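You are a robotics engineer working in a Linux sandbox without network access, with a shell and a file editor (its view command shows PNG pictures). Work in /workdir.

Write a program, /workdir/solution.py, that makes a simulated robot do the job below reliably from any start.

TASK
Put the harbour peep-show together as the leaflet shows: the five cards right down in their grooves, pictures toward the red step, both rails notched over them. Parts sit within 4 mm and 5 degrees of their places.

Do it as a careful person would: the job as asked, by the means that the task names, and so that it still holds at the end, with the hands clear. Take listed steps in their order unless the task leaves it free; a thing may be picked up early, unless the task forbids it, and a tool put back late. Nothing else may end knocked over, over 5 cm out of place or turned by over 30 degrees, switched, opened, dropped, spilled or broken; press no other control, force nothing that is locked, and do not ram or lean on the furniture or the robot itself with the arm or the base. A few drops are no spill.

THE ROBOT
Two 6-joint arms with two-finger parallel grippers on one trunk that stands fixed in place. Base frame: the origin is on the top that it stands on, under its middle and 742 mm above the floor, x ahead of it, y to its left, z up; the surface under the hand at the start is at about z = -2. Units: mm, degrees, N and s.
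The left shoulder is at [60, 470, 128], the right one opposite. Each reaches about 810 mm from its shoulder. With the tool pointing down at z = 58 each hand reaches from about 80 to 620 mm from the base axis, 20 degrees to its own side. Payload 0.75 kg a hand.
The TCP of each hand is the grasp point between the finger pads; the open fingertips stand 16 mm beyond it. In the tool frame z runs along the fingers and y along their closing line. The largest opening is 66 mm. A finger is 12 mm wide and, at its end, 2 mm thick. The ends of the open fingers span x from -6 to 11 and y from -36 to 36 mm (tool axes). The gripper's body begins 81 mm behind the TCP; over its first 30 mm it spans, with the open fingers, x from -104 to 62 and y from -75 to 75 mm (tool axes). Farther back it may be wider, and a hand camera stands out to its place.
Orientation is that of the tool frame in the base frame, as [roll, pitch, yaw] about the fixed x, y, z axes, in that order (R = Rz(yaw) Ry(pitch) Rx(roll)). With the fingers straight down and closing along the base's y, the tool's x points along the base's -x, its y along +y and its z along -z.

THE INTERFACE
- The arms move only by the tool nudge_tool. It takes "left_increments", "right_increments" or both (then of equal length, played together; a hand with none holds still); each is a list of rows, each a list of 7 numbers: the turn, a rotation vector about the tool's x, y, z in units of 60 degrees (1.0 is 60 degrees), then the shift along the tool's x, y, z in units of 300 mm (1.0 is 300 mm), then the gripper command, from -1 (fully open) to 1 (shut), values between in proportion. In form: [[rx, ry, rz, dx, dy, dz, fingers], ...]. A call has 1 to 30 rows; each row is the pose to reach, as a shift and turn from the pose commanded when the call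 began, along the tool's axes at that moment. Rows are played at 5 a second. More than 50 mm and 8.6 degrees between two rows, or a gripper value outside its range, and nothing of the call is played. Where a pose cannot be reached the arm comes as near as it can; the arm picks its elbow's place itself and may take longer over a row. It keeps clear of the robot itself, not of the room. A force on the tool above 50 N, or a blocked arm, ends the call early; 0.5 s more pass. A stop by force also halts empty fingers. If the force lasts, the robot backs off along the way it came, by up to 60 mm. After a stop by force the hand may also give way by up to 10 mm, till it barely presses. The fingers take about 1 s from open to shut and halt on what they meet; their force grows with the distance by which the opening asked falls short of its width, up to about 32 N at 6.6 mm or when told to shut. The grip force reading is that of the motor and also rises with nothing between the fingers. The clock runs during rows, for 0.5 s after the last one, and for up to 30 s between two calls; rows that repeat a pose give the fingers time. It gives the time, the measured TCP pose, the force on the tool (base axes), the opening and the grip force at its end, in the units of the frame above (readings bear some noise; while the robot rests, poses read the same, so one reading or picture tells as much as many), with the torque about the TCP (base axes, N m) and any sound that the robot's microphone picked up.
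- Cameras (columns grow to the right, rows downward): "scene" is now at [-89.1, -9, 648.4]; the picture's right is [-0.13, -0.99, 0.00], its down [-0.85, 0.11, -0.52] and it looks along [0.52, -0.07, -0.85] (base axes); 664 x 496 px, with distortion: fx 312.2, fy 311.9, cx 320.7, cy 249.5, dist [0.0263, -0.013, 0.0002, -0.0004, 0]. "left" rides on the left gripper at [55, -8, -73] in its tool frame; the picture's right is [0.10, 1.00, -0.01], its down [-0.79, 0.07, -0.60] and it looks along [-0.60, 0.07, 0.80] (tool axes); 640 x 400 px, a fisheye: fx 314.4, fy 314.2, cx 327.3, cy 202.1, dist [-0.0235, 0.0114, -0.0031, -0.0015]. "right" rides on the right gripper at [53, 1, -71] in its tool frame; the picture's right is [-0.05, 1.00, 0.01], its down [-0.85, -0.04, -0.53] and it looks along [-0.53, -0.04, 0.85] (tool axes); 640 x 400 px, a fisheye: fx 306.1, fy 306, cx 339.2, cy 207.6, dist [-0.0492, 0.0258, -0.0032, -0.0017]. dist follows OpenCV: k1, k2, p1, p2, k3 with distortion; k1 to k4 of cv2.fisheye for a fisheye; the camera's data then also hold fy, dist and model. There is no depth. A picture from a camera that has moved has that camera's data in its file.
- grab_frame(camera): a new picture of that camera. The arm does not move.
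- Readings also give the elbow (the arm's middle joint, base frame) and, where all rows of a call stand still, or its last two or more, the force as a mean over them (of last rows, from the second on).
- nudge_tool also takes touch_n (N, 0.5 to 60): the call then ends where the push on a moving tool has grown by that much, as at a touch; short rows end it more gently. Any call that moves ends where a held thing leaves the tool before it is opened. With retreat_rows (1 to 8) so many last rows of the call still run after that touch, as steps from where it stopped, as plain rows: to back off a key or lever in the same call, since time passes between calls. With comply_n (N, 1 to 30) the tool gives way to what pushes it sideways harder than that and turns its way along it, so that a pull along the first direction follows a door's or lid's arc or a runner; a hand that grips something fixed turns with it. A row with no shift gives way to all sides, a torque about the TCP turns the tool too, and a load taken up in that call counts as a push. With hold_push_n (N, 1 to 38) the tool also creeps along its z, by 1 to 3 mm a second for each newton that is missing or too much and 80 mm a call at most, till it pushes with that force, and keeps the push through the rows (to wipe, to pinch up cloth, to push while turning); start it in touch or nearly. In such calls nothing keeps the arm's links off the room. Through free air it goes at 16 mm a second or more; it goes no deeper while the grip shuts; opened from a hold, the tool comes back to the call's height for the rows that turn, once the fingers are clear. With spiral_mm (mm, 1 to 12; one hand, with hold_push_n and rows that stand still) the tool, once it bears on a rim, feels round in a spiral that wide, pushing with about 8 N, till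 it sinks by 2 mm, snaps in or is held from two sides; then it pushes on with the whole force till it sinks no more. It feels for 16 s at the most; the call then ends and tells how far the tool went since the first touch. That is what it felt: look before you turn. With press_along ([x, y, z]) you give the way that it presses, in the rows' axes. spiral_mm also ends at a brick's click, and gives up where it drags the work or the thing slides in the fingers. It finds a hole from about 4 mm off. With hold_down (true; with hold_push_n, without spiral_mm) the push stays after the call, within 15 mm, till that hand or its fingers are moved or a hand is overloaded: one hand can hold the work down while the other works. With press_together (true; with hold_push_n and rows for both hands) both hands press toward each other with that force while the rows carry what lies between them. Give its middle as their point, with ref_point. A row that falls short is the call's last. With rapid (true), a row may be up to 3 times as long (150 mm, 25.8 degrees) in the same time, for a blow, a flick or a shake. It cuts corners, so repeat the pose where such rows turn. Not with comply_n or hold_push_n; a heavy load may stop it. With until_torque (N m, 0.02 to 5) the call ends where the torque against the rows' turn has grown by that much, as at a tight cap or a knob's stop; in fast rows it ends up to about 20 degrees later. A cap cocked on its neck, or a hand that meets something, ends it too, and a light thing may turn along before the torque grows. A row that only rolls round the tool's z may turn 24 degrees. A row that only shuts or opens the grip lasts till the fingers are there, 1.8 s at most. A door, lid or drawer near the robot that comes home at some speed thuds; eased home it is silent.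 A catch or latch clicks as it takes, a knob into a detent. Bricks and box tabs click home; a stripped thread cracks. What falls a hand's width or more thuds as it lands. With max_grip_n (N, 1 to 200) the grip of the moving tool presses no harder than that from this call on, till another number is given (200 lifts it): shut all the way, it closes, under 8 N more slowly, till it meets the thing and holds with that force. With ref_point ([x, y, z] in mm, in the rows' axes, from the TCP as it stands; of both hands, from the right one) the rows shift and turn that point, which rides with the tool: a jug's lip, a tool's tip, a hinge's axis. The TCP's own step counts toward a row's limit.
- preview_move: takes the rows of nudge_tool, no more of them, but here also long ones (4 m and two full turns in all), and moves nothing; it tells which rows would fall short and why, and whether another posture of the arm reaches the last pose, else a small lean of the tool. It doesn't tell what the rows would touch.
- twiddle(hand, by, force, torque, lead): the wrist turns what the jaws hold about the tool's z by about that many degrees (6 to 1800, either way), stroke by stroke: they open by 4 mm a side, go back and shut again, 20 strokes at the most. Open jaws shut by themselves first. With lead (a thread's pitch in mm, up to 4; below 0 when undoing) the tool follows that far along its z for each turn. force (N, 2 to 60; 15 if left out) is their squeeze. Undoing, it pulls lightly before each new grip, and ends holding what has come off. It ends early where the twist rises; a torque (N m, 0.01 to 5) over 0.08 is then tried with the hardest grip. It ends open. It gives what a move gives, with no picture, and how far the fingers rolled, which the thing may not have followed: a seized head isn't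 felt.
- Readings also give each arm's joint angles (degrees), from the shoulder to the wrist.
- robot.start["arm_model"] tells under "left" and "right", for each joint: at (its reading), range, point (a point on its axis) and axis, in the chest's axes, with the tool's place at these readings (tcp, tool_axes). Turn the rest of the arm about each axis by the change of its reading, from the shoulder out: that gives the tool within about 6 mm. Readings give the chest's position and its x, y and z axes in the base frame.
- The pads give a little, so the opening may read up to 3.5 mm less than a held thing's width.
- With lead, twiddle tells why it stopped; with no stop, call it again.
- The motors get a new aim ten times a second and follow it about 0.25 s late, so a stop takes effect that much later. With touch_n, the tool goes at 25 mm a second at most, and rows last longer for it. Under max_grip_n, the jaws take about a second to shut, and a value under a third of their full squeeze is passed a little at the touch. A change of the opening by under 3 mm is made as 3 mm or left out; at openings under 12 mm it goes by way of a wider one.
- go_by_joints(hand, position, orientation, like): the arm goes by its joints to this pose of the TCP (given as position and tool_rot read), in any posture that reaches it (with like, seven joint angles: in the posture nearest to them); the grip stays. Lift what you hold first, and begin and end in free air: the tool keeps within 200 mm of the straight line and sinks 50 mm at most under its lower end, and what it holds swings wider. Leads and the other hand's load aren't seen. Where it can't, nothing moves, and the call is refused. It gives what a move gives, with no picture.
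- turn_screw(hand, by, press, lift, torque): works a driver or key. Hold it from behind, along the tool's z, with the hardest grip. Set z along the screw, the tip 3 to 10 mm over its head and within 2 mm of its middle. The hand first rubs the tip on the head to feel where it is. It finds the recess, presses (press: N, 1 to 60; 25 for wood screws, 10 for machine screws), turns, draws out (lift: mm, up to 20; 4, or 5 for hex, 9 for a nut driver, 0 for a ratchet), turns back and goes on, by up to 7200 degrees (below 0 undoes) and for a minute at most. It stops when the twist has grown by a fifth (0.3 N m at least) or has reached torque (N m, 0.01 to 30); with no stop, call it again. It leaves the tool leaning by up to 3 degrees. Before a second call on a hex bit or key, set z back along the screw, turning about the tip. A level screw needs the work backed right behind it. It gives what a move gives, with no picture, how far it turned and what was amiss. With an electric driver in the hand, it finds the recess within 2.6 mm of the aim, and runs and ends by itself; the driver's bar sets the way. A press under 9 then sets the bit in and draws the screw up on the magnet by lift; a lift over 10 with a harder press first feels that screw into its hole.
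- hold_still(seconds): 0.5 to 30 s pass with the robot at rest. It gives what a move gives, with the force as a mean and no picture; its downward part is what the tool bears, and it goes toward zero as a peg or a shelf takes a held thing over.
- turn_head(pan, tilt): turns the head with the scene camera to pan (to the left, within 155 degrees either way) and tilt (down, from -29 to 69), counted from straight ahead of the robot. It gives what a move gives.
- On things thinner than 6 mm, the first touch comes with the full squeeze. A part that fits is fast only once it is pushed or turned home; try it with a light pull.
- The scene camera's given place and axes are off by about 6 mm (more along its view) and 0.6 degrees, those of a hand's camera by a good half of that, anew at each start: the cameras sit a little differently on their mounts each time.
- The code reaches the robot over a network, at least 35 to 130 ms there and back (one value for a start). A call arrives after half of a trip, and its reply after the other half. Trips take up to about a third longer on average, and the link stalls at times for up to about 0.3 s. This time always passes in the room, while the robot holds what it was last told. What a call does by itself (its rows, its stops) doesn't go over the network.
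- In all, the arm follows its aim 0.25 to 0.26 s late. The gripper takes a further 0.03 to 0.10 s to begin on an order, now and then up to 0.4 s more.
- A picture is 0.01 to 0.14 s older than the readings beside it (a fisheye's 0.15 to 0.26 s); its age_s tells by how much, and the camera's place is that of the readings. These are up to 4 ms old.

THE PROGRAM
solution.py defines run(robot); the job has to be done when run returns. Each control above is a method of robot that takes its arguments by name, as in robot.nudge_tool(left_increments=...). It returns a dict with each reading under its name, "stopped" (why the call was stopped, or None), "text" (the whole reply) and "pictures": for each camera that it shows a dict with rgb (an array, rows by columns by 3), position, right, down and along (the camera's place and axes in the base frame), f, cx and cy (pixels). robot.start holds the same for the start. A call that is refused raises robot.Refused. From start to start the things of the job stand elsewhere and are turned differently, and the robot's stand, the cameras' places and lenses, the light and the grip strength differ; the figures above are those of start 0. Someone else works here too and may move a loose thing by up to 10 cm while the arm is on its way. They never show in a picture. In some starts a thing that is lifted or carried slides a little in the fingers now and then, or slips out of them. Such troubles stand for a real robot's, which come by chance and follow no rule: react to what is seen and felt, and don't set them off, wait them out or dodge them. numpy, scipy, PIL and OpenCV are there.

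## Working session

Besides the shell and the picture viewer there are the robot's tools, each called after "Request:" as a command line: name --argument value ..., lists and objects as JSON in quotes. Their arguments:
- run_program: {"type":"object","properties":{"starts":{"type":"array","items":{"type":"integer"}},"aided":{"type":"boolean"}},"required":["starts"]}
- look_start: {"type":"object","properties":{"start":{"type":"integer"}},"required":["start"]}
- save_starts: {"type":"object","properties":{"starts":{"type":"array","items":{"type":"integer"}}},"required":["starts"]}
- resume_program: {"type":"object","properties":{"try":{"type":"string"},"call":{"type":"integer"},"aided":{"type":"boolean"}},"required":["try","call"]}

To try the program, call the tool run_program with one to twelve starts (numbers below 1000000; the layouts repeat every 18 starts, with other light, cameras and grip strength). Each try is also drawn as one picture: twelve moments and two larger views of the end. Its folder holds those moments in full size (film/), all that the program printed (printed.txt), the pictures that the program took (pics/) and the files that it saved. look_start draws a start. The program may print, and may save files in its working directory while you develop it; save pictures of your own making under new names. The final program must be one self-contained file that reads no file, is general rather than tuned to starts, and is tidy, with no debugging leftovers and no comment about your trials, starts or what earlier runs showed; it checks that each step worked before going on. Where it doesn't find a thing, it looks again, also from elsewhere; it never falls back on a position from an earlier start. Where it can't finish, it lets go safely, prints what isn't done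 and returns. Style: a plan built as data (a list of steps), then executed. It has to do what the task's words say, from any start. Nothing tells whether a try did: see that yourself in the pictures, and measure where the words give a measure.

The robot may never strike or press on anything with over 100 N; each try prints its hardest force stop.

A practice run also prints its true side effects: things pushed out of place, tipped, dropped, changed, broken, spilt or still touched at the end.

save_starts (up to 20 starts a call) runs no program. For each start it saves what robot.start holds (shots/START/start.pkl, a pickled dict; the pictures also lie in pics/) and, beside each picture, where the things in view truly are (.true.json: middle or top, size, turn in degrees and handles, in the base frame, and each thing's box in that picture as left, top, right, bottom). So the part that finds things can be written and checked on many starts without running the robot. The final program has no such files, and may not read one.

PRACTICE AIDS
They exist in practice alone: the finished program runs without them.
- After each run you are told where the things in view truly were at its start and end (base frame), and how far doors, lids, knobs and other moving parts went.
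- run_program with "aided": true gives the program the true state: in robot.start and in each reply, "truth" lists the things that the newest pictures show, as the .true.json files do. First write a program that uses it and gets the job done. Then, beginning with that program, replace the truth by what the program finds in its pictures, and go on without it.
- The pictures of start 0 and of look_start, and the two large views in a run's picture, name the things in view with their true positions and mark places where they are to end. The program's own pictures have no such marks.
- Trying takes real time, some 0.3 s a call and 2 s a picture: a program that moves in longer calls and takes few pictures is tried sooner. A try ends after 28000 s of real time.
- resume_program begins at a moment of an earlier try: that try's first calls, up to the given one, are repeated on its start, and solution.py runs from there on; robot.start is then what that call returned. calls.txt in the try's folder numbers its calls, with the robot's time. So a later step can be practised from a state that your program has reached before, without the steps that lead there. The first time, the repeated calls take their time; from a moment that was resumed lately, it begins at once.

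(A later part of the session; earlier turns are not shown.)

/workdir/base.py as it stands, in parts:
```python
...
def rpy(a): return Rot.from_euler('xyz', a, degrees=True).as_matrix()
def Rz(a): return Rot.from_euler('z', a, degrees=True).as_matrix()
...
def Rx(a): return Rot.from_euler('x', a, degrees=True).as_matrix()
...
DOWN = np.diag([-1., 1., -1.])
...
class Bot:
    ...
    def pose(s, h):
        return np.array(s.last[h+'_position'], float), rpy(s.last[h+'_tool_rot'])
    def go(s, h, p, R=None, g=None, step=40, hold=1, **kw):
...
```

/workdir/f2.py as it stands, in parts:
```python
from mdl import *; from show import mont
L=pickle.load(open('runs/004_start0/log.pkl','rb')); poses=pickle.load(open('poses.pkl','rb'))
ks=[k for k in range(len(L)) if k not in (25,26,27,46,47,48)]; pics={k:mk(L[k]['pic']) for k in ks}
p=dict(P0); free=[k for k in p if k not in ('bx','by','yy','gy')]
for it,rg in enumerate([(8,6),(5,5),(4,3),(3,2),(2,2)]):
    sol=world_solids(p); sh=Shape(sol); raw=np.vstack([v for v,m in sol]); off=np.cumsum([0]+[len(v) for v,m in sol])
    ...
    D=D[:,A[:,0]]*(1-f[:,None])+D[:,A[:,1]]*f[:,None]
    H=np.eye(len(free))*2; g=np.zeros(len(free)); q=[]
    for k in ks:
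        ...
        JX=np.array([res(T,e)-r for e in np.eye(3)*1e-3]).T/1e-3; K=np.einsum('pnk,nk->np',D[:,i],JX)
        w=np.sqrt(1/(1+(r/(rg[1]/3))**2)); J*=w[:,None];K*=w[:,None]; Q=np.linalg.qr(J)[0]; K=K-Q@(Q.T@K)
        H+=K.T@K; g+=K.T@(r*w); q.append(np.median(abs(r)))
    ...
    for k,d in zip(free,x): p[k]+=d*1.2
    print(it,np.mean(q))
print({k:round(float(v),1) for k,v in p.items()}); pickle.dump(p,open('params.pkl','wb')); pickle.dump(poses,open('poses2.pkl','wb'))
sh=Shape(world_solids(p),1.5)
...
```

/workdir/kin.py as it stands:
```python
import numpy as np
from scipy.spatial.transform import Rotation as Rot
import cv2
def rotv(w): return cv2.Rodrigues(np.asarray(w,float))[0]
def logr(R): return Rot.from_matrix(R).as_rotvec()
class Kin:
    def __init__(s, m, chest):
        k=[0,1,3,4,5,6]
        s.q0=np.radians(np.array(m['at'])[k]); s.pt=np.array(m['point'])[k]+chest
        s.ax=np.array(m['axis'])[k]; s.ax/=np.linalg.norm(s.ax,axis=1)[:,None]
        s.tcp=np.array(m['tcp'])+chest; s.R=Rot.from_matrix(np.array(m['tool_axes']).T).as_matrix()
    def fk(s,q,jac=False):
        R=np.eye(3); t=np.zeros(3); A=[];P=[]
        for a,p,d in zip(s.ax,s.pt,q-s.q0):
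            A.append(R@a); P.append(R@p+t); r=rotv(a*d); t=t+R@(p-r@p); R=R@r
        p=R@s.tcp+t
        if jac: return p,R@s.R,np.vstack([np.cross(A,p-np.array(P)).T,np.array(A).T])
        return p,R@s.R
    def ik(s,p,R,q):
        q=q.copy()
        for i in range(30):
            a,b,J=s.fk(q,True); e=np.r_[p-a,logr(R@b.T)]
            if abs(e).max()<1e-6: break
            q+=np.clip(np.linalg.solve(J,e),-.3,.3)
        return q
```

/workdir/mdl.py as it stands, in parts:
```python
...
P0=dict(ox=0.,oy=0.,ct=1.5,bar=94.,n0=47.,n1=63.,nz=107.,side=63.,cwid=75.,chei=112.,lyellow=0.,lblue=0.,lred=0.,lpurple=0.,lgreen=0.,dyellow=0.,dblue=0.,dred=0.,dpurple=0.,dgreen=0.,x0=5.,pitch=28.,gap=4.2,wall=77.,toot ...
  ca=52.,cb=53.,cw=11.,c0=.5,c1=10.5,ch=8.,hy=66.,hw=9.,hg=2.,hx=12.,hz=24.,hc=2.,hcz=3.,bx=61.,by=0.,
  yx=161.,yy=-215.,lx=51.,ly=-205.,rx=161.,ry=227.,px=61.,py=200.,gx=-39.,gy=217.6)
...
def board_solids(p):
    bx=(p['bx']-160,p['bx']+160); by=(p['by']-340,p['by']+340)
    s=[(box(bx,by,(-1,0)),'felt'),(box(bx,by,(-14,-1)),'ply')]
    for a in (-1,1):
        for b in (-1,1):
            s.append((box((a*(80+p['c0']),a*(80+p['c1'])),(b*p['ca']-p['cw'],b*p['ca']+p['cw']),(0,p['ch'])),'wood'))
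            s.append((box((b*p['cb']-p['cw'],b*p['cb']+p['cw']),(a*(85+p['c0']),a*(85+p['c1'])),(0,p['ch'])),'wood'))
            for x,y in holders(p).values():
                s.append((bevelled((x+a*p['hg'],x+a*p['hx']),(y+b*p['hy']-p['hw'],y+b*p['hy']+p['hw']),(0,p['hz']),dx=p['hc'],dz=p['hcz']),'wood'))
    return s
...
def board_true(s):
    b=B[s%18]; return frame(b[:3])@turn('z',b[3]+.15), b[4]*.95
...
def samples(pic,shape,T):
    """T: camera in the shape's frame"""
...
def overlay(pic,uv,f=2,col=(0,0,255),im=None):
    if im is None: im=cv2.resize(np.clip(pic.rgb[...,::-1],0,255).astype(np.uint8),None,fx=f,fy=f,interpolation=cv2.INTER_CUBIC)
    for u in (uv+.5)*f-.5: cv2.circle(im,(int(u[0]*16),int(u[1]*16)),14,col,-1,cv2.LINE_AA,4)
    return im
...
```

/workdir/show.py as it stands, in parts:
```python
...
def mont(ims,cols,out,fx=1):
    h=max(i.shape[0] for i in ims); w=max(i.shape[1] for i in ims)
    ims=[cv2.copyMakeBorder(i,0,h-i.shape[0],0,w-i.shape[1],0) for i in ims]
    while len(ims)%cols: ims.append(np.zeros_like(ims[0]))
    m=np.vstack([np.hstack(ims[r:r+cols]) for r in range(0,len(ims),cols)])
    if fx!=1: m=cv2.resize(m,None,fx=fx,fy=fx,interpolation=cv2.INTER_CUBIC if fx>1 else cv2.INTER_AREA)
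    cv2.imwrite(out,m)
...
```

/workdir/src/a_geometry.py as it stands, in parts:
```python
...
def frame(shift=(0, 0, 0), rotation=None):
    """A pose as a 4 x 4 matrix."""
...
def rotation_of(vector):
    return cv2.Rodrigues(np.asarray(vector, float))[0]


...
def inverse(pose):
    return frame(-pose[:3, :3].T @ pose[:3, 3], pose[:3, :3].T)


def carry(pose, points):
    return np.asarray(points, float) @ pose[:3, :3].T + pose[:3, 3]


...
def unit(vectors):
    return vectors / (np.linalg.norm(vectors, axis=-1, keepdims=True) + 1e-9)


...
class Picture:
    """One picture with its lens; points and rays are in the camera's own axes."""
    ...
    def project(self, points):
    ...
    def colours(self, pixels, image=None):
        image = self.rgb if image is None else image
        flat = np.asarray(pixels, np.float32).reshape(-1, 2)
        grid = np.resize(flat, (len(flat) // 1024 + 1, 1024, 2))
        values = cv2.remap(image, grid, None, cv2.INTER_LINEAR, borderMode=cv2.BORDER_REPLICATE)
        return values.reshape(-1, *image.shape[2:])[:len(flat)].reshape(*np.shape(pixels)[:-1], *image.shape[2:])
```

View /workdir/v/a.png

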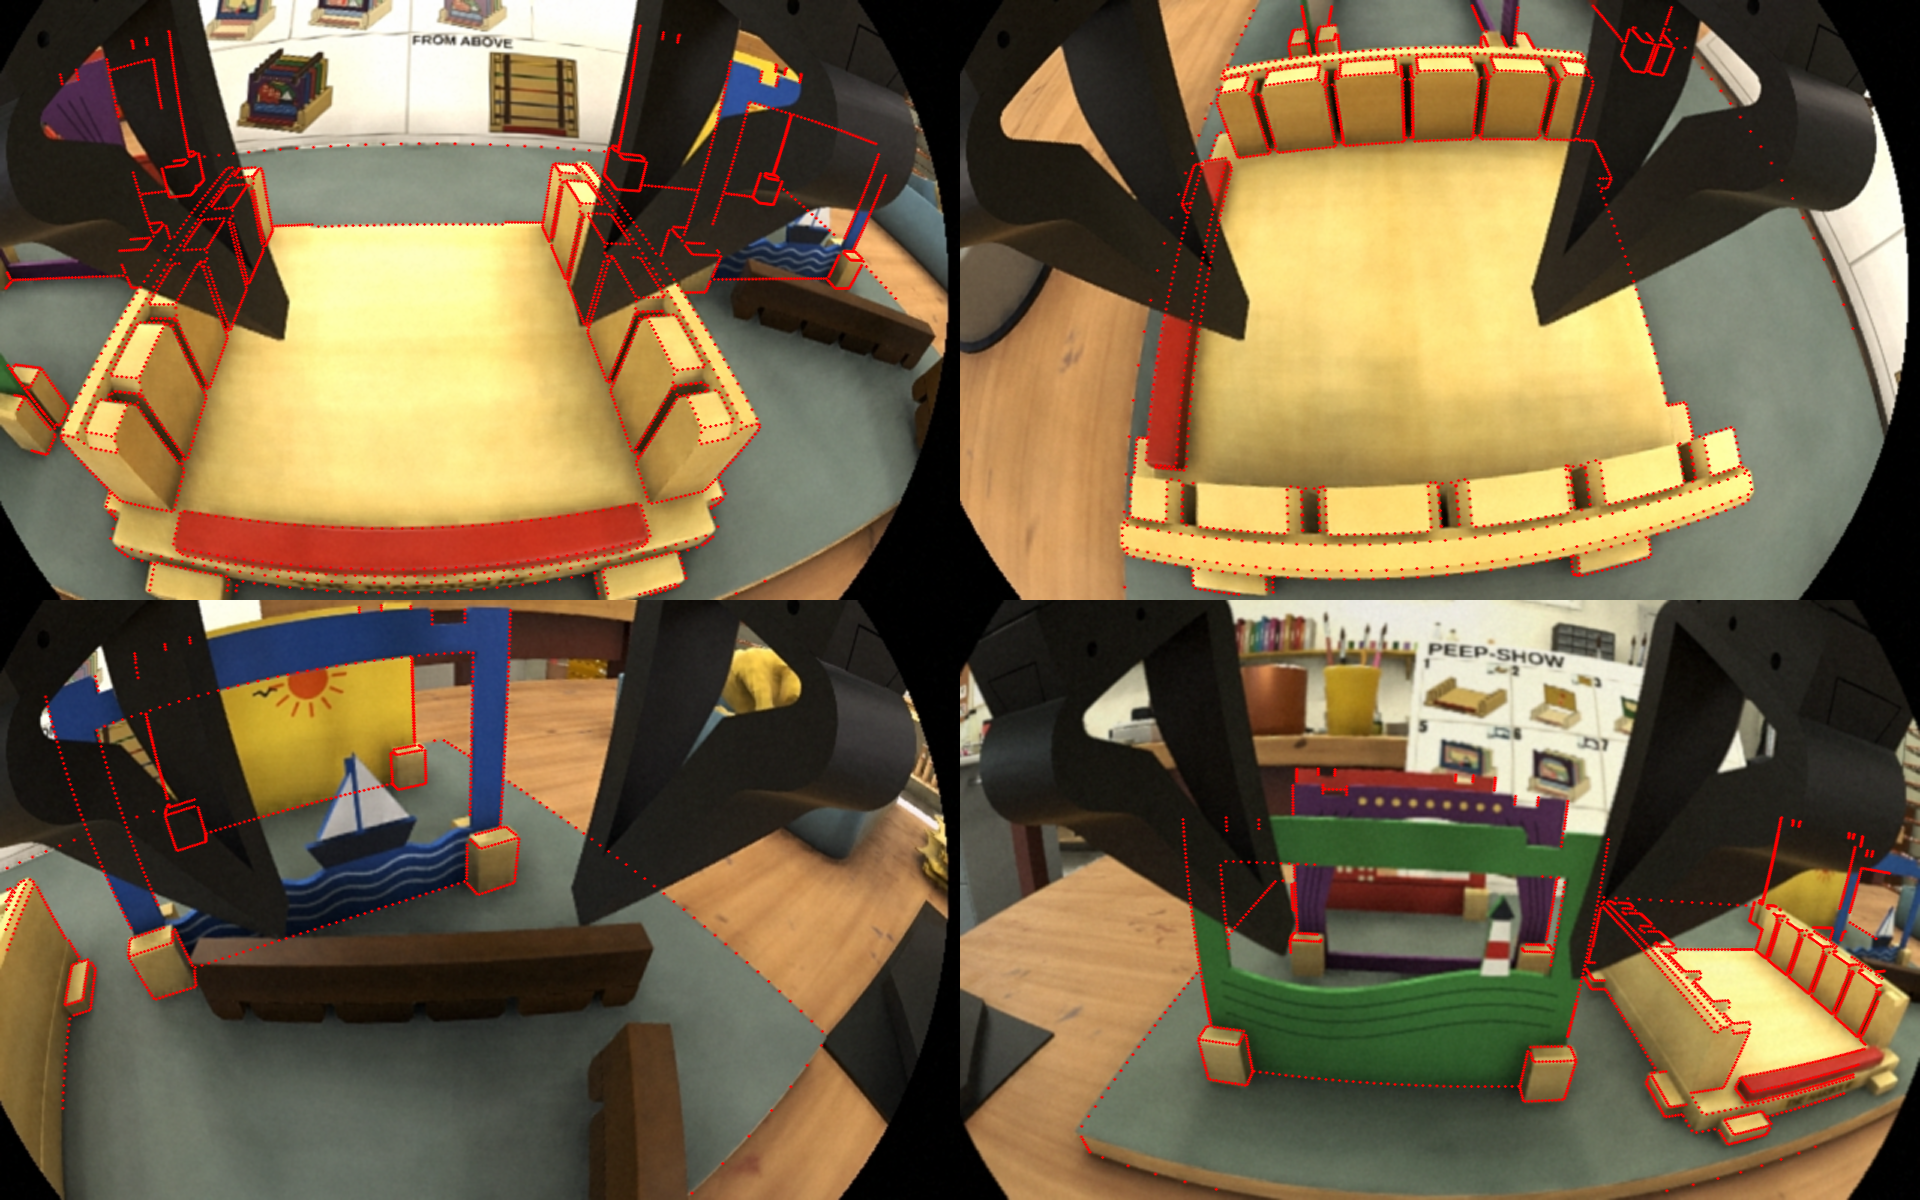

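```bash
cd /workdir; python3 - <<'E'
s=open('f2.py').read()
s=s.replace("poses.pkl","poses2.pkl").replace("pickle.dump(poses,open('poses2.pkl'","pickle.dump(poses,open('poses3.pkl'").replace("open('params.pkl','wb')","open('params3.pkl','wb')")
s=s.replace("p=dict(P0); free=[k for k in p if k not in ('bx','by','yy','gy')]","p=pickle.load(open('params.pkl','rb')); p.update(ox=0,oy=0,by=-.5,hc=2,hz=24,hcz=3,hg=2,yy=-215.1,ry=226.8,bw=160,bl=340); free=[k for k in p if k not in ('ox','yy','ry')]")
s=s.replace("[(8,6),(5,5),(4,3),(3,2),(2,2)]","[(4,3),(3,2),(2,2),(2,2)]")
s=s.replace("H=np.eye(len(free))*2; g=np.zeros(len(free))","H=np.eye(len(free)+8)*2; g=np.zeros(len(free)+8)")
s=s.replace("        w=np.sqrt","""        ii,_,_,col,_,_=samples(pic,sh,T); a=pic.colours(tg+n*1.5).mean(1); b=pic.colours(tg-n*1.5).mean(1)
        X=np.c_[(a-b)/(a+b),n,((tg-pic.centre)*n).sum(1)/100]; K=np.c_[K,X*(L[k]['cam']=='left'),X*(L[k]['cam']=='right')]
        w=np.sqrt""")
s=s.replace("print(it,np.mean(q))","print(it,np.mean(q),x[-8:])").replace("d*1.2","d")
open('f3.py','w').write(s)
s=open('mdl.py').read()
s=s.replace("bx=(p['bx']-160,p['bx']+160); by=(p['by']-340,p['by']+340)","bx=(p['bx']-p['bw'],p['bx']+p['bw']); by=(p['by']-p['bl'],p['by']+p['bl'])")
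open('mdl.py','w').write(s)
E
python3 f3.py; cat > k2.py <<'E'
from mdl import *; from kin import Kin; from base import rpy
from scipy.optimize import least_squares
st=pickle.load(open('shots/0/start.pkl','rb'))
L=pickle.load(open('runs/004_start0/log.pkl','rb')); poses=pickle.load(open('poses3.pkl','rb')); TB,s=board_true(0)
for h in ('left','right'):
    K=Kin(st['arm_model'][h],np.array([0,0,128.])); D=[]
    for k,l in enumerate(L):
        if l['cam']!=h or k in (25,26,27,46,47,48): continue
        r=l['read']; q=np.radians(np.array(r[h+'_joint angles'])[[0,1,3,4,5,6]]); Tm=frame(r[h+'_position'],rpy(r[h+'_tool_rot']))
        q=K.ik(Tm[:3,3],Tm[:3,:3],q); T=poses[k].copy(); T[:3,3]*=s; T=TB@T
        D.append((k,q,inverse(Tm)@Picture(l['pic']).pose,T,K.ik(*l['cmd'][h],q)))
    def res(x,pr=False):
        o=[]
        for k,q,C,T,qc in D:
            p,R,J=K.fk(q,True)
            Tt=frame(x[18:21])@T@inverse(frame(x[6:9],rotation_of(np.radians(x[9:12])))@C)
            qt=K.ik(Tt[:3,3],Tt[:3,:3],q); e=np.degrees(qt-q)-x[:6]+x[12:18]*J[2]/300
            ep=J@np.radians(e)
            if pr: print(k,np.degrees(q).round(0),e,np.degrees(qc-q).round(1),ep[:3].round(1))
            o.append(e/.2)
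        return np.r_[np.ravel(o),x[:6]/2,x[6:9]/3.5,x[9:12]/2,x[12:18]/1,x[18:21]/.5]
    x=least_squares(res,np.zeros(21),loss='soft_l1').x; res(x,True); print(h,x[:6],x[6:12],x[12:18],x[18:])
E
python3 k2.py
```

```text
0 0.29803883872417336 [-0.34  0.14 -0.11 -0.07 -0.21  0.45 -0.26  0.05]
1 0.24203226450397014 [-0.3   0.14 -0.03 -0.06 -0.18  0.4  -0.21  0.04]
2 0.2355182643129537 [-0.31  0.16 -0.01 -0.06 -0.19  0.42 -0.19  0.05]
3 0.2347848285483679 [-0.3   0.17 -0.01 -0.06 -0.18  0.42 -0.17  0.05]
{'ox': 0.0, 'oy': 0.3, 'ct': 1.6, 'bar': 96.2, 'n0': 45.4, 'n1': 58.9, 'nz': 106.1, 'side': 62.3, 'cwid': 75.3, 'chei': 112.2, 'lyellow': 0.1, 'lblue': -0.1, 'lred': -0.1, 'lpurple': -1.7, 'lgreen': -0.4, 'dyellow': -0.2, 'dblue': 0.0, 'dred': -0.1, 'dpurple': 0.2, 'dgreen': -0.2, 'x0': 5.9, 'pitch': 28.1, 'gap': 3.8, 'wall': 76.0, 'tooth': 66.0, 'floor': 11.5, 'top': 46.5, 'cx': 2.1, 'cz': 3.7, 'wend': 72.2, 'wc': 2.1, 'wcz': 2.7, 'out': 85.5, 'fx0': -80.5, 'fx1': 79.9, 'sx0': -78.7, 'sx1': -67.9, 'sy': 59.8, 'sz': 18.2, 'ca': 61.2, 'cb': 56.3, 'cw': 11.8, 'c0': 1.6, 'c1': 11.0, 'ch': 6.3, 'hy': 68.3, 'hw': 9.1, 'hg': 2.2, 'hx': 12.0, 'hz': 23.6, 'hc': 0.8, 'hcz': 2.1, 'bx': 61.3, 'by': 0.5, 'yx': 161.4, 'yy': -215.1, 'lx': 51.2, 'ly': -205.6, 'rx': 161.7, 'ry': 226.8, 'px': 61.2, 'py': 201.3, 'gx': -39.3, 'gy': 216.3, 'bw': 160.1, 'bl': 340.7}
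28 [70. 37. 46. -0. 98. 75.] [ 0.    0.01 -0.06 -0.03  0.02  0.07] [-0.1 -0.4  0.6  0.1 -0.9  0.1] [ 0.1 -0.1  0.2]
29 [71. 37. 51. -0. 94. 31.] [-0.02  0.14 -0.31  0.03  0.16  0.04] [-0.  -1.8  1.9  0.1 -1.8 -0.3] [ 0.2 -0.4  0.4]
30 [ 71.  38.  38.  -0. 105. -14.] [-0.1   0.03 -0.09  0.12 -0.06  0.06] [-0.1 -0.5  1.   0.1 -1.1 -0.1] [ 0.6 -0.3  0.2]
31 [ 71.  38.  51.  -0.  94. -14.] [ 0.01  0.09 -0.19  0.02 -0.01  0.08] [-0.  -2.6  1.6 -0.  -1.4 -0.1] [ 0.  -0.7  0.1]
32 [ 70.  29.  83.   6.  51. -18.] [ 0.13  0.09 -0.12 -0.09  0.    0.09] [-0.4 -1.6  0.5  0.7 -1.3 -0.7] [-0.7 -0.8 -0.1]
33 [ 71.  36.  48.  -0.  97. -15.] [-0.03 -0.12  0.2   0.06 -0.23  0.07] [ 0.1 -0.   0.4  0.2 -1.   0.3] [ 0.1 -0.1  0. ]
34 [71. 36. 47. -0. 98. 75.] [ 0.01 -0.03 -0.02 -0.05 -0.01  0.06] [ 0.  -0.3  0.7  0.3 -1.2  0.4] [ 0.1 -0.   0.4]
35 [ 67.  16.  87.  11.  51. 157.] [ 0.12 -0.04 -0.07 -0.02  0.04  0.06] [ 0.2 -1.5  0.5  0.  -1.   0.3] [-0.9 -0.5  0.7]
36 [71. 36. 47. -0. 97. 76.] [ 0.03 -0.04 -0.03 -0.03  0.03  0.19] [ 0.1 -0.1  0.5  0.1 -1.2 -0.3] [-0.1 -0.   0.6]
37 [ 49.   3. 103.  -8.  70.  56.] [-0.23 -0.34  0.58 -0.08 -0.37 -0.43] [-0.2 -1.   0.6 -0.3 -1.1  0.2] [ 0.1  2.4 -0.8]
38 [ 65.  -2. 108. -10.  72.  73.] [ 0.04 -0.05  0.18 -0.16 -0.05 -0.05] [-0.  -0.7  0.5 -0.2 -0.8  0.4] [-0.   0.7 -0.5]
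39 [ 83.  -8. 115. -10.  74.  91.] [ 0.13  0.04 -0.06  0.05  0.05  0.03] [ 0.3 -0.6  0.6 -0.  -0.8  0.6] [-0.8 -0.3  0.1]
40 [ 96.  -3. 123. -32.  69. 115.] [ 0.16  0.09 -0.22  0.13 -0.   -0.13] [-0.   1.   0.3 -0.1 -1.1  0.5] [-1.3 -1.2  0.3]
41 [ 77.  -8. 112.  -0.  79.  82.] [ 0.09 -0.02  0.05  0.07 -0.01  0.02] [-0.3 -1.   0.   0.3 -1.  -0.1] [-0.8  0.  -0.2]
42 [ 69.  -8. 110.  -0.  79. -16.] [ 0.06  0.03  0.07  0.01 -0.01  0.03] [-0.3  0.5  0.2  0.1 -1.1 -0.3] [-0.4  0.1 -0.5]
43 [ 55.   2.  99.  -0.  80. -30.] [-0.08  0.01  0.06 -0.04  0.12 -0.11] [-0.3  0.6 -0.2  0.  -0.9 -0.3] [ 0.1  0.9 -0.4]
44 [ 41.   8.  90.  -0.  82. -44.] [-0.23  0.05  0.19 -0.06  0.03 -0.19] [-0.3  0.6 -0.1 -0.  -0.9 -0.2] [ 0.5  1.9 -1.3]
45 [51. 16. 69.  0. 97. 51.] [-0.22 -0.07  0.11  0.04  0.1  -0.26] [ 0.3 -0.1  0.6 -0.  -1.2  0.5] [ 0.7  1.6 -0.1]
left [ 1.5  -0.33 -0.23 -3.9  -1.22 -0.93] [ 3.06  1.72 -3.75 -0.13 -0.62  0.93] [-0.    0.22  0.04  0.72  0.   -0.  ] [ 4.06  1.78 -0.15]
1 [68. 25. 66. -0. 90. 63.] [ 0.06  0.04 -0.12 -0.03  0.1   0.08] [ 0.2  0.3 -0.1  0.4 -0.6  0.1] [-0.3  0.2  0.3]
2 [ 59.  38.  55.  20. 102.  56.] [ 0.09  0.01 -0.07 -0.06  0.01  0.05] [-0.1  0.2  0.2  0.4 -0.5 -0.3] [-0.4  0.4  0.1]
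3 [ 81.  23.  89. -21.  66.  84.] [ 0.04  0.04  0.07  0.02 -0.09  0.09] [ 0.1 -1.7  0.5 -0.3 -0.9  0.4] [-0.4  0.  -0.7]
4 [69. 25. 70. -0. 86. 19.] [ 0.07  0.02 -0.06 -0.02  0.04  0.05] [-0.2  0.2  0.   0.4 -0.6 -0.1] [-0.5  0.3  0.2]
5 [ 69.  25.  56.  -0.  99. -26.] [ 0.09 -0.08 -0.01 -0.01 -0.01  0.1 ] [-0.1  0.2 -0.2  0.4 -0.3 -0.4] [-0.7  0.2  0.7]
6 [ 69.  25.  70.  -0.  86. -26.] [ 0.07 -0.06  0.06 -0.03 -0.12  0.06] [-0.1 -0.4  0.6  0.3 -0.9 -0.3] [-0.4  0.3  0.2]
7 [ 66.  22.  94.  12.  49. -36.] [ 0.03  0.05 -0.05 -0.02  0.01 -0.04] [-0.1 -1.4  0.4  0.7 -1.  -0.6] [-0.1  0.2 -0.2]
8 [ 71.  37.  64.  -0.  80. -24.] [ 0.04 -0.08  0.19  0.08 -0.27  0.01] [ 0.   0.4 -0.1  0.4 -0.6  0.1] [-0.5  0.3 -0.3]
9 [ 69.  26.  84.  -0.  72. -26.] [ 0.07  0.1  -0.12 -0.12  0.06  0.11] [-0.3 -1.7  0.3  0.4 -0.6 -0.4] [-0.   0.3 -0.2]
10 [ 69.  26.  66.  -0.  89. -26.] [ 0.1  -0.07 -0.   -0.05 -0.03  0.08] [-0.  -1.4  0.3  0.4 -0.6  0. ] [-0.6  0.3  0.6]
11 [69. 26. 66. -0. 90. 64.] [ 0.1   0.04 -0.11 -0.04  0.06  0.1 ] [-0.1 -1.4  0.7  0.3 -0.9  0. ] [-0.6  0.4  0.3]
12 [ 63.   9.  96.  20.  52. 138.] [ 0.09 -0.02 -0.01  0.04  0.01  0.03] [ 0.1 -1.5  0.7  0.4 -1.   0.3] [-0.8  0.3  0.3]
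13 [69. 24. 66. -0. 90. 64.] [ 0.04  0.02 -0.07  0.02  0.08  0.04] [ 0.   0.1  0.4  0.1 -0.9 -0.5] [-0.4  0.1  0.2]
14 [39. 12. 87. -0. 83. 34.] [-0.07 -0.13  0.2  -0.04 -0.2  -0.2 ] [-0.1 -1.5  0.8  0.  -1.  -0.1] [ 0.3 -0.7 -0.1]
15 [ 45.   3. 103.  -7.  68.  42.] [-0.15 -0.03  0.07  0.04 -0.1  -0.16] [ 0.3 -1.4  0.7 -0.4 -1.1  0.5] [ 0.6 -0.6 -0.2]
16 [ 58.  -8. 115.  -8.  68.  55.] [-0.17 -0.04  0.03  0.06  0.02 -0.19] [ 0.4 -1.1  0.9 -0.3 -0.8  0.7] [ 0.5 -0.7  0. ]
17 [ 70. -10. 131. -36.  51.  86.] [-0.05 -0.05  0.19 -0.13 -0.11  0.07] [ 0.2  0.2  0.5 -0.5 -0.8  0.8] [ 0.2 -0.8 -0.5]
18 [ 68.  -4. 128. -24.  57. 100.] [-0.07  0.13 -0.02  0.02  0.07 -0.03] [-0.3  0.9 -0.3  0.2 -0.5  0.1] [ 0.2 -0.5 -0.6]
19 [ 55.  -9. 112.  -0.  78.  55.] [-0.17 -0.06  0.13  0.08 -0.03 -0.27] [-0.3 -0.6 -0.   0.5 -0.5 -0.4] [ 0.2 -0.8 -0.3]
20 [ 73. -13. 134.  -0.  60.  13.] [-0.32  0.08  0.04  0.13  0.1  -0.01] [ 0.3 -0.1  0.4  0.2 -1.2 -0.1] [ 0.8 -0.9 -0.5]
21 [ 71. -20. 120.  -0.  81.  12.] [ 0.16 -0.1   0.17 -0.06 -0.02  0.11] [-0.3 -0.2 -0.1  0.5 -0.8 -0.5] [-0.7 -0.6 -0.4]
22 [ 48.  -1. 102.  -0.  80. -47.] [-0.03  0.04 -0.07 -0.01  0.05 -0.1 ] [-0.1  0.6 -0.   0.2 -1.1 -0.1] [ 0.3 -0.1  0.1]
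23 [ 37.  14.  82.  -0.  84. -58.] [-0.09  0.16 -0.24  0.06  0.08 -0.1 ] [-0.2  0.1  0.3  0.3 -0.8 -0.2] [0.9 0.1 0. ]
24 [51. 14. 71. -0. 96. 51.] [-0.09  0.01 -0.14  0.06  0.15 -0.07] [ 0.1 -0.3  0.8  0.1 -1.   0.2] [ 0.3 -0.4  0.6]
right [-0.11 -0.14  0.03  0.5   0.71 -0.05] [-1.91 -0.55 -2.95 -0.1  -0.39 -0.05] [-0.    0.09  0.02 -0.07 -0.15 -0.  ] [-2.79  0.57 -0.04]
```

```bash
cd /workdir; cat > g1.py <<'E'
from mdl import *; from show import mont; from base import rpy
from scipy.optimize import least_squares
L=pickle.load(open('runs/004_start0/log.pkl','rb'))
D=[]
for k in (24,25,26,27,45,46,47,48,1,6,7,9,28,31,32):
    l=L[k];h=l['cam'];r=l['read']; pic=Picture(l['pic']); D.append((int(h=='right'),pic,inverse(frame(r[h+'_position'],rpy(r[h+'_tool_rot'])))@pic.pose,r[h+'_opening']))
for s in range(1,20):
    r=pickle.load(open(f'shots/{s}/start.pkl','rb'))
    for h in ('left','right'):
        pic=Picture(r['pictures'][h]); D.append((2*s+int(h=='right'),pic,inverse(frame(r[h+'_position'],rpy(r[h+'_tool_rot'])))@pic.pose,r[h+'_opening']))
# chain: outer-front base, outer-front tip, inner-front tip, inner-back tip, inner-back base
def pts(p,o,side):
    V=np.array([[p[0],p[1],-25],[p[2],p[3],16],[p[2],p[4],16],[p[5],p[4],16],[p[6],p[7],-25]])+[0,o/2,0]; V[:,1]*=side
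    P=[];T=[]
    for a,b,f in ((0,1,np.linspace(.1,.95,14)),(1,2,[.5]),(2,3,[.2,.4,.6,.8]),(3,4,np.linspace(.05,.9,14))):
        P+= [V[a]+x*(V[b]-V[a]) for x in f]; T+=[unit(V[b]-V[a])*side]*len(f)
    return np.array(P),np.array(T)
def cam(C,e): return frame(e[:3])@C@frame(rotation=rotation_of(np.radians(e[3:])))
x=np.r_[[14,22,6,2,0,-6,-14,2.],np.zeros(240)]
for rg in (25,12,5,3,2):
    M=[]
    for c,pic,C,o in D:
        P,T=[np.vstack(a) for a in zip(*[pts(x[:8],o,s) for s in (-1,1)])]; Ti=inverse(cam(C,x[8+6*c:14+6*c]))
        uv=pic.project(carry(Ti,P)); t=unit(pic.project(carry(Ti,P+T))-uv); n=np.c_[-t[:,1],t[:,0]]*-1
        if (n[14]@(uv[14]-uv[0]))<0: n=-n
        s=np.arange(-rg-1,rg+1.1,.25); pr=pic.colours(uv[:,None]+n[:,None]*s[:,None]).max(-1); g=(pr[:,8:]-pr[:,:-8]); s=s[4:-4]
        inner=pic.colours(uv[:,None]+n[:,None]*(s[:,None]-3)).max(-1); g=g*(inner<70)
        j=g.argmax(1); M.append((uv+n*s[j][:,None],n,g.max(1)>20))
    def res(x):
        out=[]
        for (c,pic,C,o),(tg,n,ok) in zip(D,M):
            P=PP[o] if (x[:8]==X0).all() else np.vstack([pts(x[:8],o,s)[0] for s in (-1,1)])
            out.append(((pic.project(carry(inverse(cam(C,x[8+6*c:14+6*c])),P))-tg)*n).sum(1)*ok)
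        return np.r_[np.ravel(out),(x[8:].reshape(-1,6)/[3,3,3,.3,.3,.3]).ravel()*.5]
    X0=x[:8].copy(); PP={o:np.vstack([pts(X0,o,s)[0] for s in (-1,1)]) for _,_,_,o in D}
    S=np.zeros((len(res(x)),len(x))); S[:66*len(D),:8]=1
    for i,d in enumerate(D): S[66*i:66*i+66,8+6*d[0]:14+6*d[0]]=1
    S[66*len(D):,8:]=np.eye(240)
    x=least_squares(res,x,jac_sparsity=S,loss='soft_l1',f_scale=max(.5,rg/8),max_nfev=25,x_scale='jac').x; print(rg,x[:8],np.median(abs(res(x))))
E_=x[8:].reshape(-1,6); print(E_[:2],E_.mean(0),E_.std(0),abs(E_).max(0))
ims=[]
for c,pic,C,o in [D[i] for i in (1,3,6,10)]:
    P=np.vstack([pts(x[:8],o,s)[0] for s in (-1,1)]); ims.append(overlay(pic,pic.project(carry(inverse(cam(C,x[8+6*c:14+6*c])),P)),3)[420:960,600:1500])
mont(ims,2,'v/a.png')
E
time python3 g1.py
```

```text
25 [ 17.7   19.61   9.66   1.73  -0.69  -0.72 -14.96   3.21] 0.39975415508217377
12 [ 17.9   18.34   9.45   1.17  -0.56  -0.32 -14.35   3.13] 0.2219442002817918
5 [ 17.88  17.92   9.28   1.2   -0.3   -0.62 -14.19   3.17] 0.1924141699253306
3 [ 18.02  17.54   9.29   1.2   -0.29  -0.63 -14.2    3.2 ] 0.20704540682781192
2 [ 18.07  17.43   9.29   1.22  -0.28  -0.62 -14.18   3.2 ] 0.22156864611540514
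[[ 3.36  2.5  -2.5  -0.11 -0.31 -0.04]
 [-1.54 -0.58 -1.64 -0.12 -0.11  0.36]] [-0.07  1.35  0.18 -0.03  0.02  0.02] [2.62 1.7  3.01 0.28 0.21 0.24] [5.85 5.46 8.01 0.72 0.47 0.57]
real	0m27.871s
user	0m27.759s
sys	0m0.254s
```

View /workdir/v/a.png

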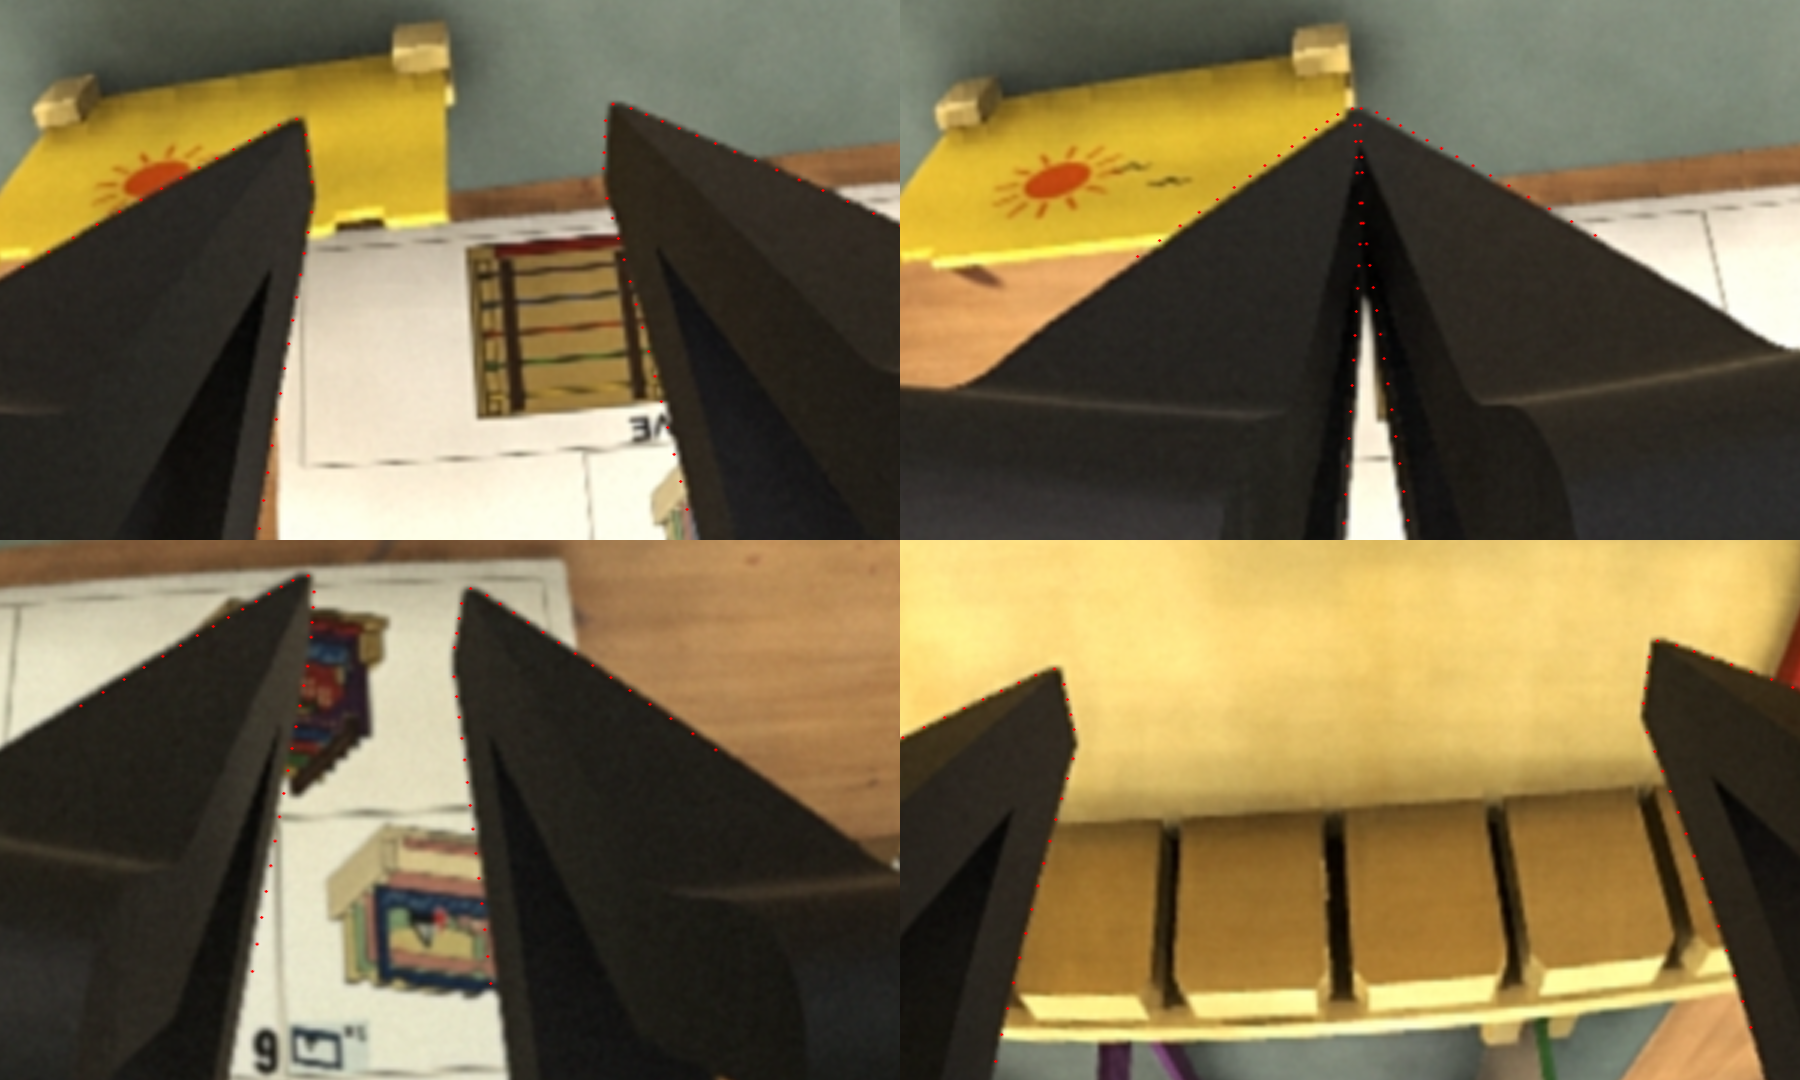

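```bash
cd /workdir; cat > e3.py <<'E'
def run(robot):
    b = Bot(robot); rng=np.random.RandomState(1); out=[]
    b.cmd={h:b.pose(h) for h in b.grip}
    b.go('left', [250, 300, 280], DOWN); b.go('right', [250, -330, 280], DOWN)
    for h,p,R in (('right',[270,-40,200],Rz(90)@DOWN),('left',[270,-30,200],Rx(-20)@Rz(-90)@DOWN)):
        K=Kin(robot.start['arm_model'][h],np.array([0,0,128.]))
        b.go(h,p,R)
        q=np.radians(np.array(b.last[h+'_joint angles'])[[0,1,3,4,5,6]]); q0=K.ik(*b.cmd[h],q)
        sc=np.radians([.25,.6,-.4,.25,.25,.3])
        for u in [1,2,3,4,5,5,5.5,6,5,4,3,2,1,0,0,-.5,-1,-4,-7,-7,-3,1,5,-5,5,-5,0]:
            qc=q0+sc*u
            r=b.go(h,*K.fk(qc),hold=2)
            qm=K.ik(*b.pose(h),q); J=K.fk(qm,True)[2]
            out.append((h,u,qc,qm,J.T@np.r_[np.array(r[h+'_wrist_force'])/1000,r[h+'_moment']],np.array(r[h+'_joint angles'])[[0,1,3,4,5,6]]))
        print(r['text'])
        b.go(h,[250,320*(1 if h=='left' else -1),280],DOWN)
    pickle.dump(out,open('fr.pkl','wb'))
E
cat base.py kin.py e3.py | sed 's/^        print(h, p, .err.*$//' > solution.py; python3 -c "import matplotlib; print(matplotlib.__version__)"
```

```text
Traceback (most recent call last):
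  File "<string>", line 1, in <module>
    import matplotlib; print(matplotlib.__version__)
    ^^^^^^^^^^^^^^^^^
ModuleNotFoundError: No module named 'matplotlib'
```

Request:
run_program --starts '[0,3]' --aided true

```text
start 0: the program ran to its end; ended at 82 s after 60 calls; force stops 0; side effects: none; picture: runs/005_start0/film.png
truly, at the start (base frame, mm): yellow sky card middle [402.0, -212.0, 65.0], turned -85.0 degrees; green hills card middle [175.0, 179.0, 56.0], turned -85.0 degrees; red houses card middle [363.0, 206.0, 59.0], turned -85.0 degrees; blue boat card middle [297.0, -212.0, 61.0], turned -85.0 degrees; purple curtain card middle [270.0, 171.0, 65.0], turned -85.0 degrees; notched rail middle [248.0, -230.0, 24.0], turned -19.0 degrees; notched rail middle [142.0, -235.0, 22.0], turned -117.0 degrees; grooved stage middle [231.0, -23.0, 34.0], turned -85.0 degrees; peep-show board middle [289.0, -18.0, 16.0], turned -85.0 degrees; peep-show leaflet middle [558.0, 6.0, 131.0], turned -87.0 degrees; sap green pigment jar middle [735.0, 184.0, 190.0], turned 107.0 degrees; round brush middle [753.0, -101.0, 246.0], turned 48.0 degrees; round brush middle [758.0, -48.0, 238.0], turned 48.0 degrees
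truly, at the end (base frame, mm): yellow sky card middle [402.0, -212.0, 65.0], turned -85.0 degrees; green hills card middle [175.0, 179.0, 56.0], turned -85.0 degrees; red houses card middle [363.0, 206.0, 59.0], turned -85.0 degrees; blue boat card middle [297.0, -212.0, 61.0], turned -85.0 degrees; purple curtain card middle [270.0, 171.0, 65.0], turned -85.0 degrees; notched rail middle [248.0, -230.0, 24.0], turned -19.0 degrees; notched rail middle [142.0, -235.0, 22.0], turned -117.0 degrees; grooved stage middle [231.0, -23.0, 34.0], turned -85.0 degrees; peep-show board middle [289.0, -18.0, 16.0], turned -85.0 degrees; yellow t-shirt middle [374.0, -639.0, 35.0], its own corners (two of the hem, then the upper outer ends) [[313.0, -650.0, 4.0], [367.0, -645.0, 4.0], [417.0, -737.0, 3.0], [315.0, -574.0, 3.0]], the middle of its top edge [467.0, -644.0, 6.0], 20% lying open; shirt tray middle [372.0, -653.0, 28.0], turned -85.0 degrees
t: 39.8
left_position: [250.8, 297.9, 279.0]
left_tool_rot: [-179.7, 0.2, -179.9]
left_wrist_force: [3.8, -3.2, 3.5]
left_mean force: [3.44, -2.88, 2.31]
left_moment: [-0.08, -0.09, 0.0]
left_opening: 66.0
left_grip_force: 0.1
left_joint angles: [41.9, -18.8, 0.0, 99.7, 0.1, 98.8, 42.0]
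left_elbow: [30.0, 497.1, 431.0]
right_position: [270.6, -41.7, 203.2]
right_tool_rot: [-179.7, 0.2, -89.7]
right_wrist_force: [-3.6, -7.2, -3.6]
right_mean force: [-3.14, -6.42, -2.95]
right_moment: [0.1, -0.1, -0.02]
right_opening: 66.0
right_grip_force: 0.1
right_joint angles: [63.9, 24.3, 0.0, 60.8, -0.2, 94.7, -26.4]
right_elbow: [138.0, -311.1, 377.0]
right joints allow a turn about the tool's z of: [200.0, -140.0]
chest position: [0.1, -0.1, 128.1]
chest axes: [[1.0, 0.0, 0.0], [0.0, 1.0, 0.0], [0.0, 0.0, 1.0]]
head pan, tilt: [-7.2, 58.4]
t: 78.9
left_position: [270.6, -26.8, 201.7]
left_tool_rot: [179.4, 19.8, 89.9]
left_wrist_force: [-4.0, 8.7, -3.5]
left_mean force: [-3.51, 7.4, -3.78]
left_moment: [-0.08, -0.06, 0.01]
left_opening: 66.0
left_grip_force: 0.1
left_joint angles: [64.1, 24.3, 0.0, 63.4, 8.3, 74.4, -26.9]
left_elbow: [138.0, 309.9, 377.0]
right_position: [250.4, -318.3, 278.5]
right_tool_rot: [179.7, -0.2, -179.6]
right_wrist_force: [2.8, 3.0, 2.3]
right_mean force: [2.94, 2.83, 2.41]
right_moment: [0.04, -0.12, -0.02]
right_opening: 66.0
right_grip_force: 0.0
right_joint angles: [38.2, -21.1, 0.0, 101.7, 0.4, 99.4, 37.7]
right_elbow: [18.9, -501.9, 429.0]
left joints allow a turn about the tool's z of: [140.0, -200.0]
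chest position: [0.1, -0.1, 128.1]
chest axes: [[1.0, 0.0, 0.0], [0.0, 1.0, 0.0], [0.0, 0.0, 1.0]]
head pan, tilt: [-7.2, 58.4]

start 3: the program ran to its end; ended at 86 s after 60 calls; force stops 0; side effects: none; picture: runs/005_start3/film.png
truly, at the start (base frame, mm): yellow sky card middle [450.0, -294.0, 67.0], turned -91.0 degrees; green hills card middle [262.0, 126.0, 58.0], turned -91.0 degrees; red houses card middle [455.0, 133.0, 61.0], turned -91.0 degrees; blue boat card middle [344.0, -283.0, 63.0], turned -91.0 degrees; purple curtain card middle [360.0, 108.0, 67.0], turned -91.0 degrees; notched rail middle [282.0, -304.0, 25.0], turned -179.0 degrees; notched rail middle [133.0, -273.0, 12.0], turned -59.0 degrees; grooved stage middle [297.0, -84.0, 35.0], turned -91.0 degrees; peep-show board middle [356.0, -85.0, 17.0], turned -91.0 degrees; peep-show leaflet middle [626.0, -88.0, 131.0], turned -91.0 degrees; yellow t-shirt middle [377.0, -712.0, 35.0], its own corners (two of the hem, then the upper outer ends) [[315.0, -716.0, 4.0], [369.0, -717.0, 5.0], [409.0, -814.0, 4.0], [325.0, -641.0, 4.0]], the middle of its top edge [469.0, -726.0, 7.0], 20% lying open; round brush middle [775.0, -206.0, 247.0], turned -2.0 degrees; round brush middle [805.0, -251.0, 254.0], turned -2.0 degrees; shirt tray middle [373.0, -725.0, 29.0], turned -91.0 degrees; grey stoneware pot middle [812.0, -212.0, 196.0], turned -2.0 degrees; round brush middle [818.0, -176.0, 239.0], turned -2.0 degrees
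truly, at the end (base frame, mm): yellow sky card middle [450.0, -294.0, 67.0], turned -91.0 degrees; green hills card middle [262.0, 126.0, 58.0], turned -91.0 degrees; red houses card middle [455.0, 133.0, 61.0], turned -91.0 degrees; blue boat card middle [344.0, -283.0, 63.0], turned -91.0 degrees; purple curtain card middle [360.0, 108.0, 67.0], turned -91.0 degrees; notched rail middle [282.0, -304.0, 25.0], turned -179.0 degrees; notched rail middle [133.0, -273.0, 12.0], turned -59.0 degrees; grooved stage middle [297.0, -84.0, 35.0], turned -91.0 degrees; peep-show board middle [356.0, -85.0, 17.0], turned -91.0 degrees
t: 42.0
left_position: [250.7, 299.8, 279.3]
left_tool_rot: [-179.7, 0.0, -180.0]
left_wrist_force: [3.3, -2.8, 2.8]
left_mean force: [3.16, -4.09, 2.59]
left_moment: [-0.06, -0.08, 0.03]
left_opening: 66.1
left_grip_force: 0.1
left_joint angles: [41.5, -19.0, 0.0, 99.8, 0.3, 99.0, 41.5]
left_elbow: [28.9, 497.0, 430.9]
right_position: [271.3, -41.8, 199.3]
right_tool_rot: [-179.1, -0.6, -89.9]
right_wrist_force: [-4.2, -8.0, -3.4]
right_mean force: [-3.54, -7.86, -3.67]
right_moment: [0.14, -0.11, -0.02]
right_opening: 66.1
right_grip_force: 0.0
right_joint angles: [64.2, 24.6, 0.0, 61.0, -1.1, 94.6, -26.0]
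right_elbow: [137.9, -309.1, 375.9]
right joints allow a turn about the tool's z of: [200.0, -150.0]
chest position: [-0.0, 0.0, 127.9]
chest axes: [[1.0, 0.0, 0.0], [0.0, 1.0, 0.0], [0.0, 0.0, 1.0]]
head pan, tilt: [-14.6, 52.8]
t: 82.6
left_position: [269.9, -26.3, 204.3]
left_tool_rot: [179.2, 20.4, 89.9]
left_wrist_force: [-3.4, 6.7, -3.2]
left_mean force: [-3.09, 7.4, -3.21]
left_moment: [-0.1, -0.12, 0.06]
left_opening: 66.1
left_grip_force: 0.0
left_joint angles: [64.1, 23.6, 0.0, 63.9, 8.4, 73.9, -26.9]
left_elbow: [136.1, 313.0, 378.9]
right_position: [251.2, -317.0, 278.3]
right_tool_rot: [-179.6, 0.6, -179.6]
right_wrist_force: [2.3, 3.0, 2.2]
right_mean force: [3.23, 2.95, 2.06]
right_moment: [0.07, -0.15, 0.01]
right_opening: 66.1
right_grip_force: 0.0
right_joint angles: [39.2, -21.0, 0.0, 101.7, -0.7, 99.1, 38.7]
right_elbow: [20.1, -502.8, 428.9]
left joints allow a turn about the tool's z of: [140.0, -200.0]
chest position: [-0.0, 0.0, 127.9]
chest axes: [[1.0, 0.0, 0.0], [0.0, 1.0, 0.0], [0.0, 0.0, 1.0]]
head pan, tilt: [-14.6, 52.8]
```

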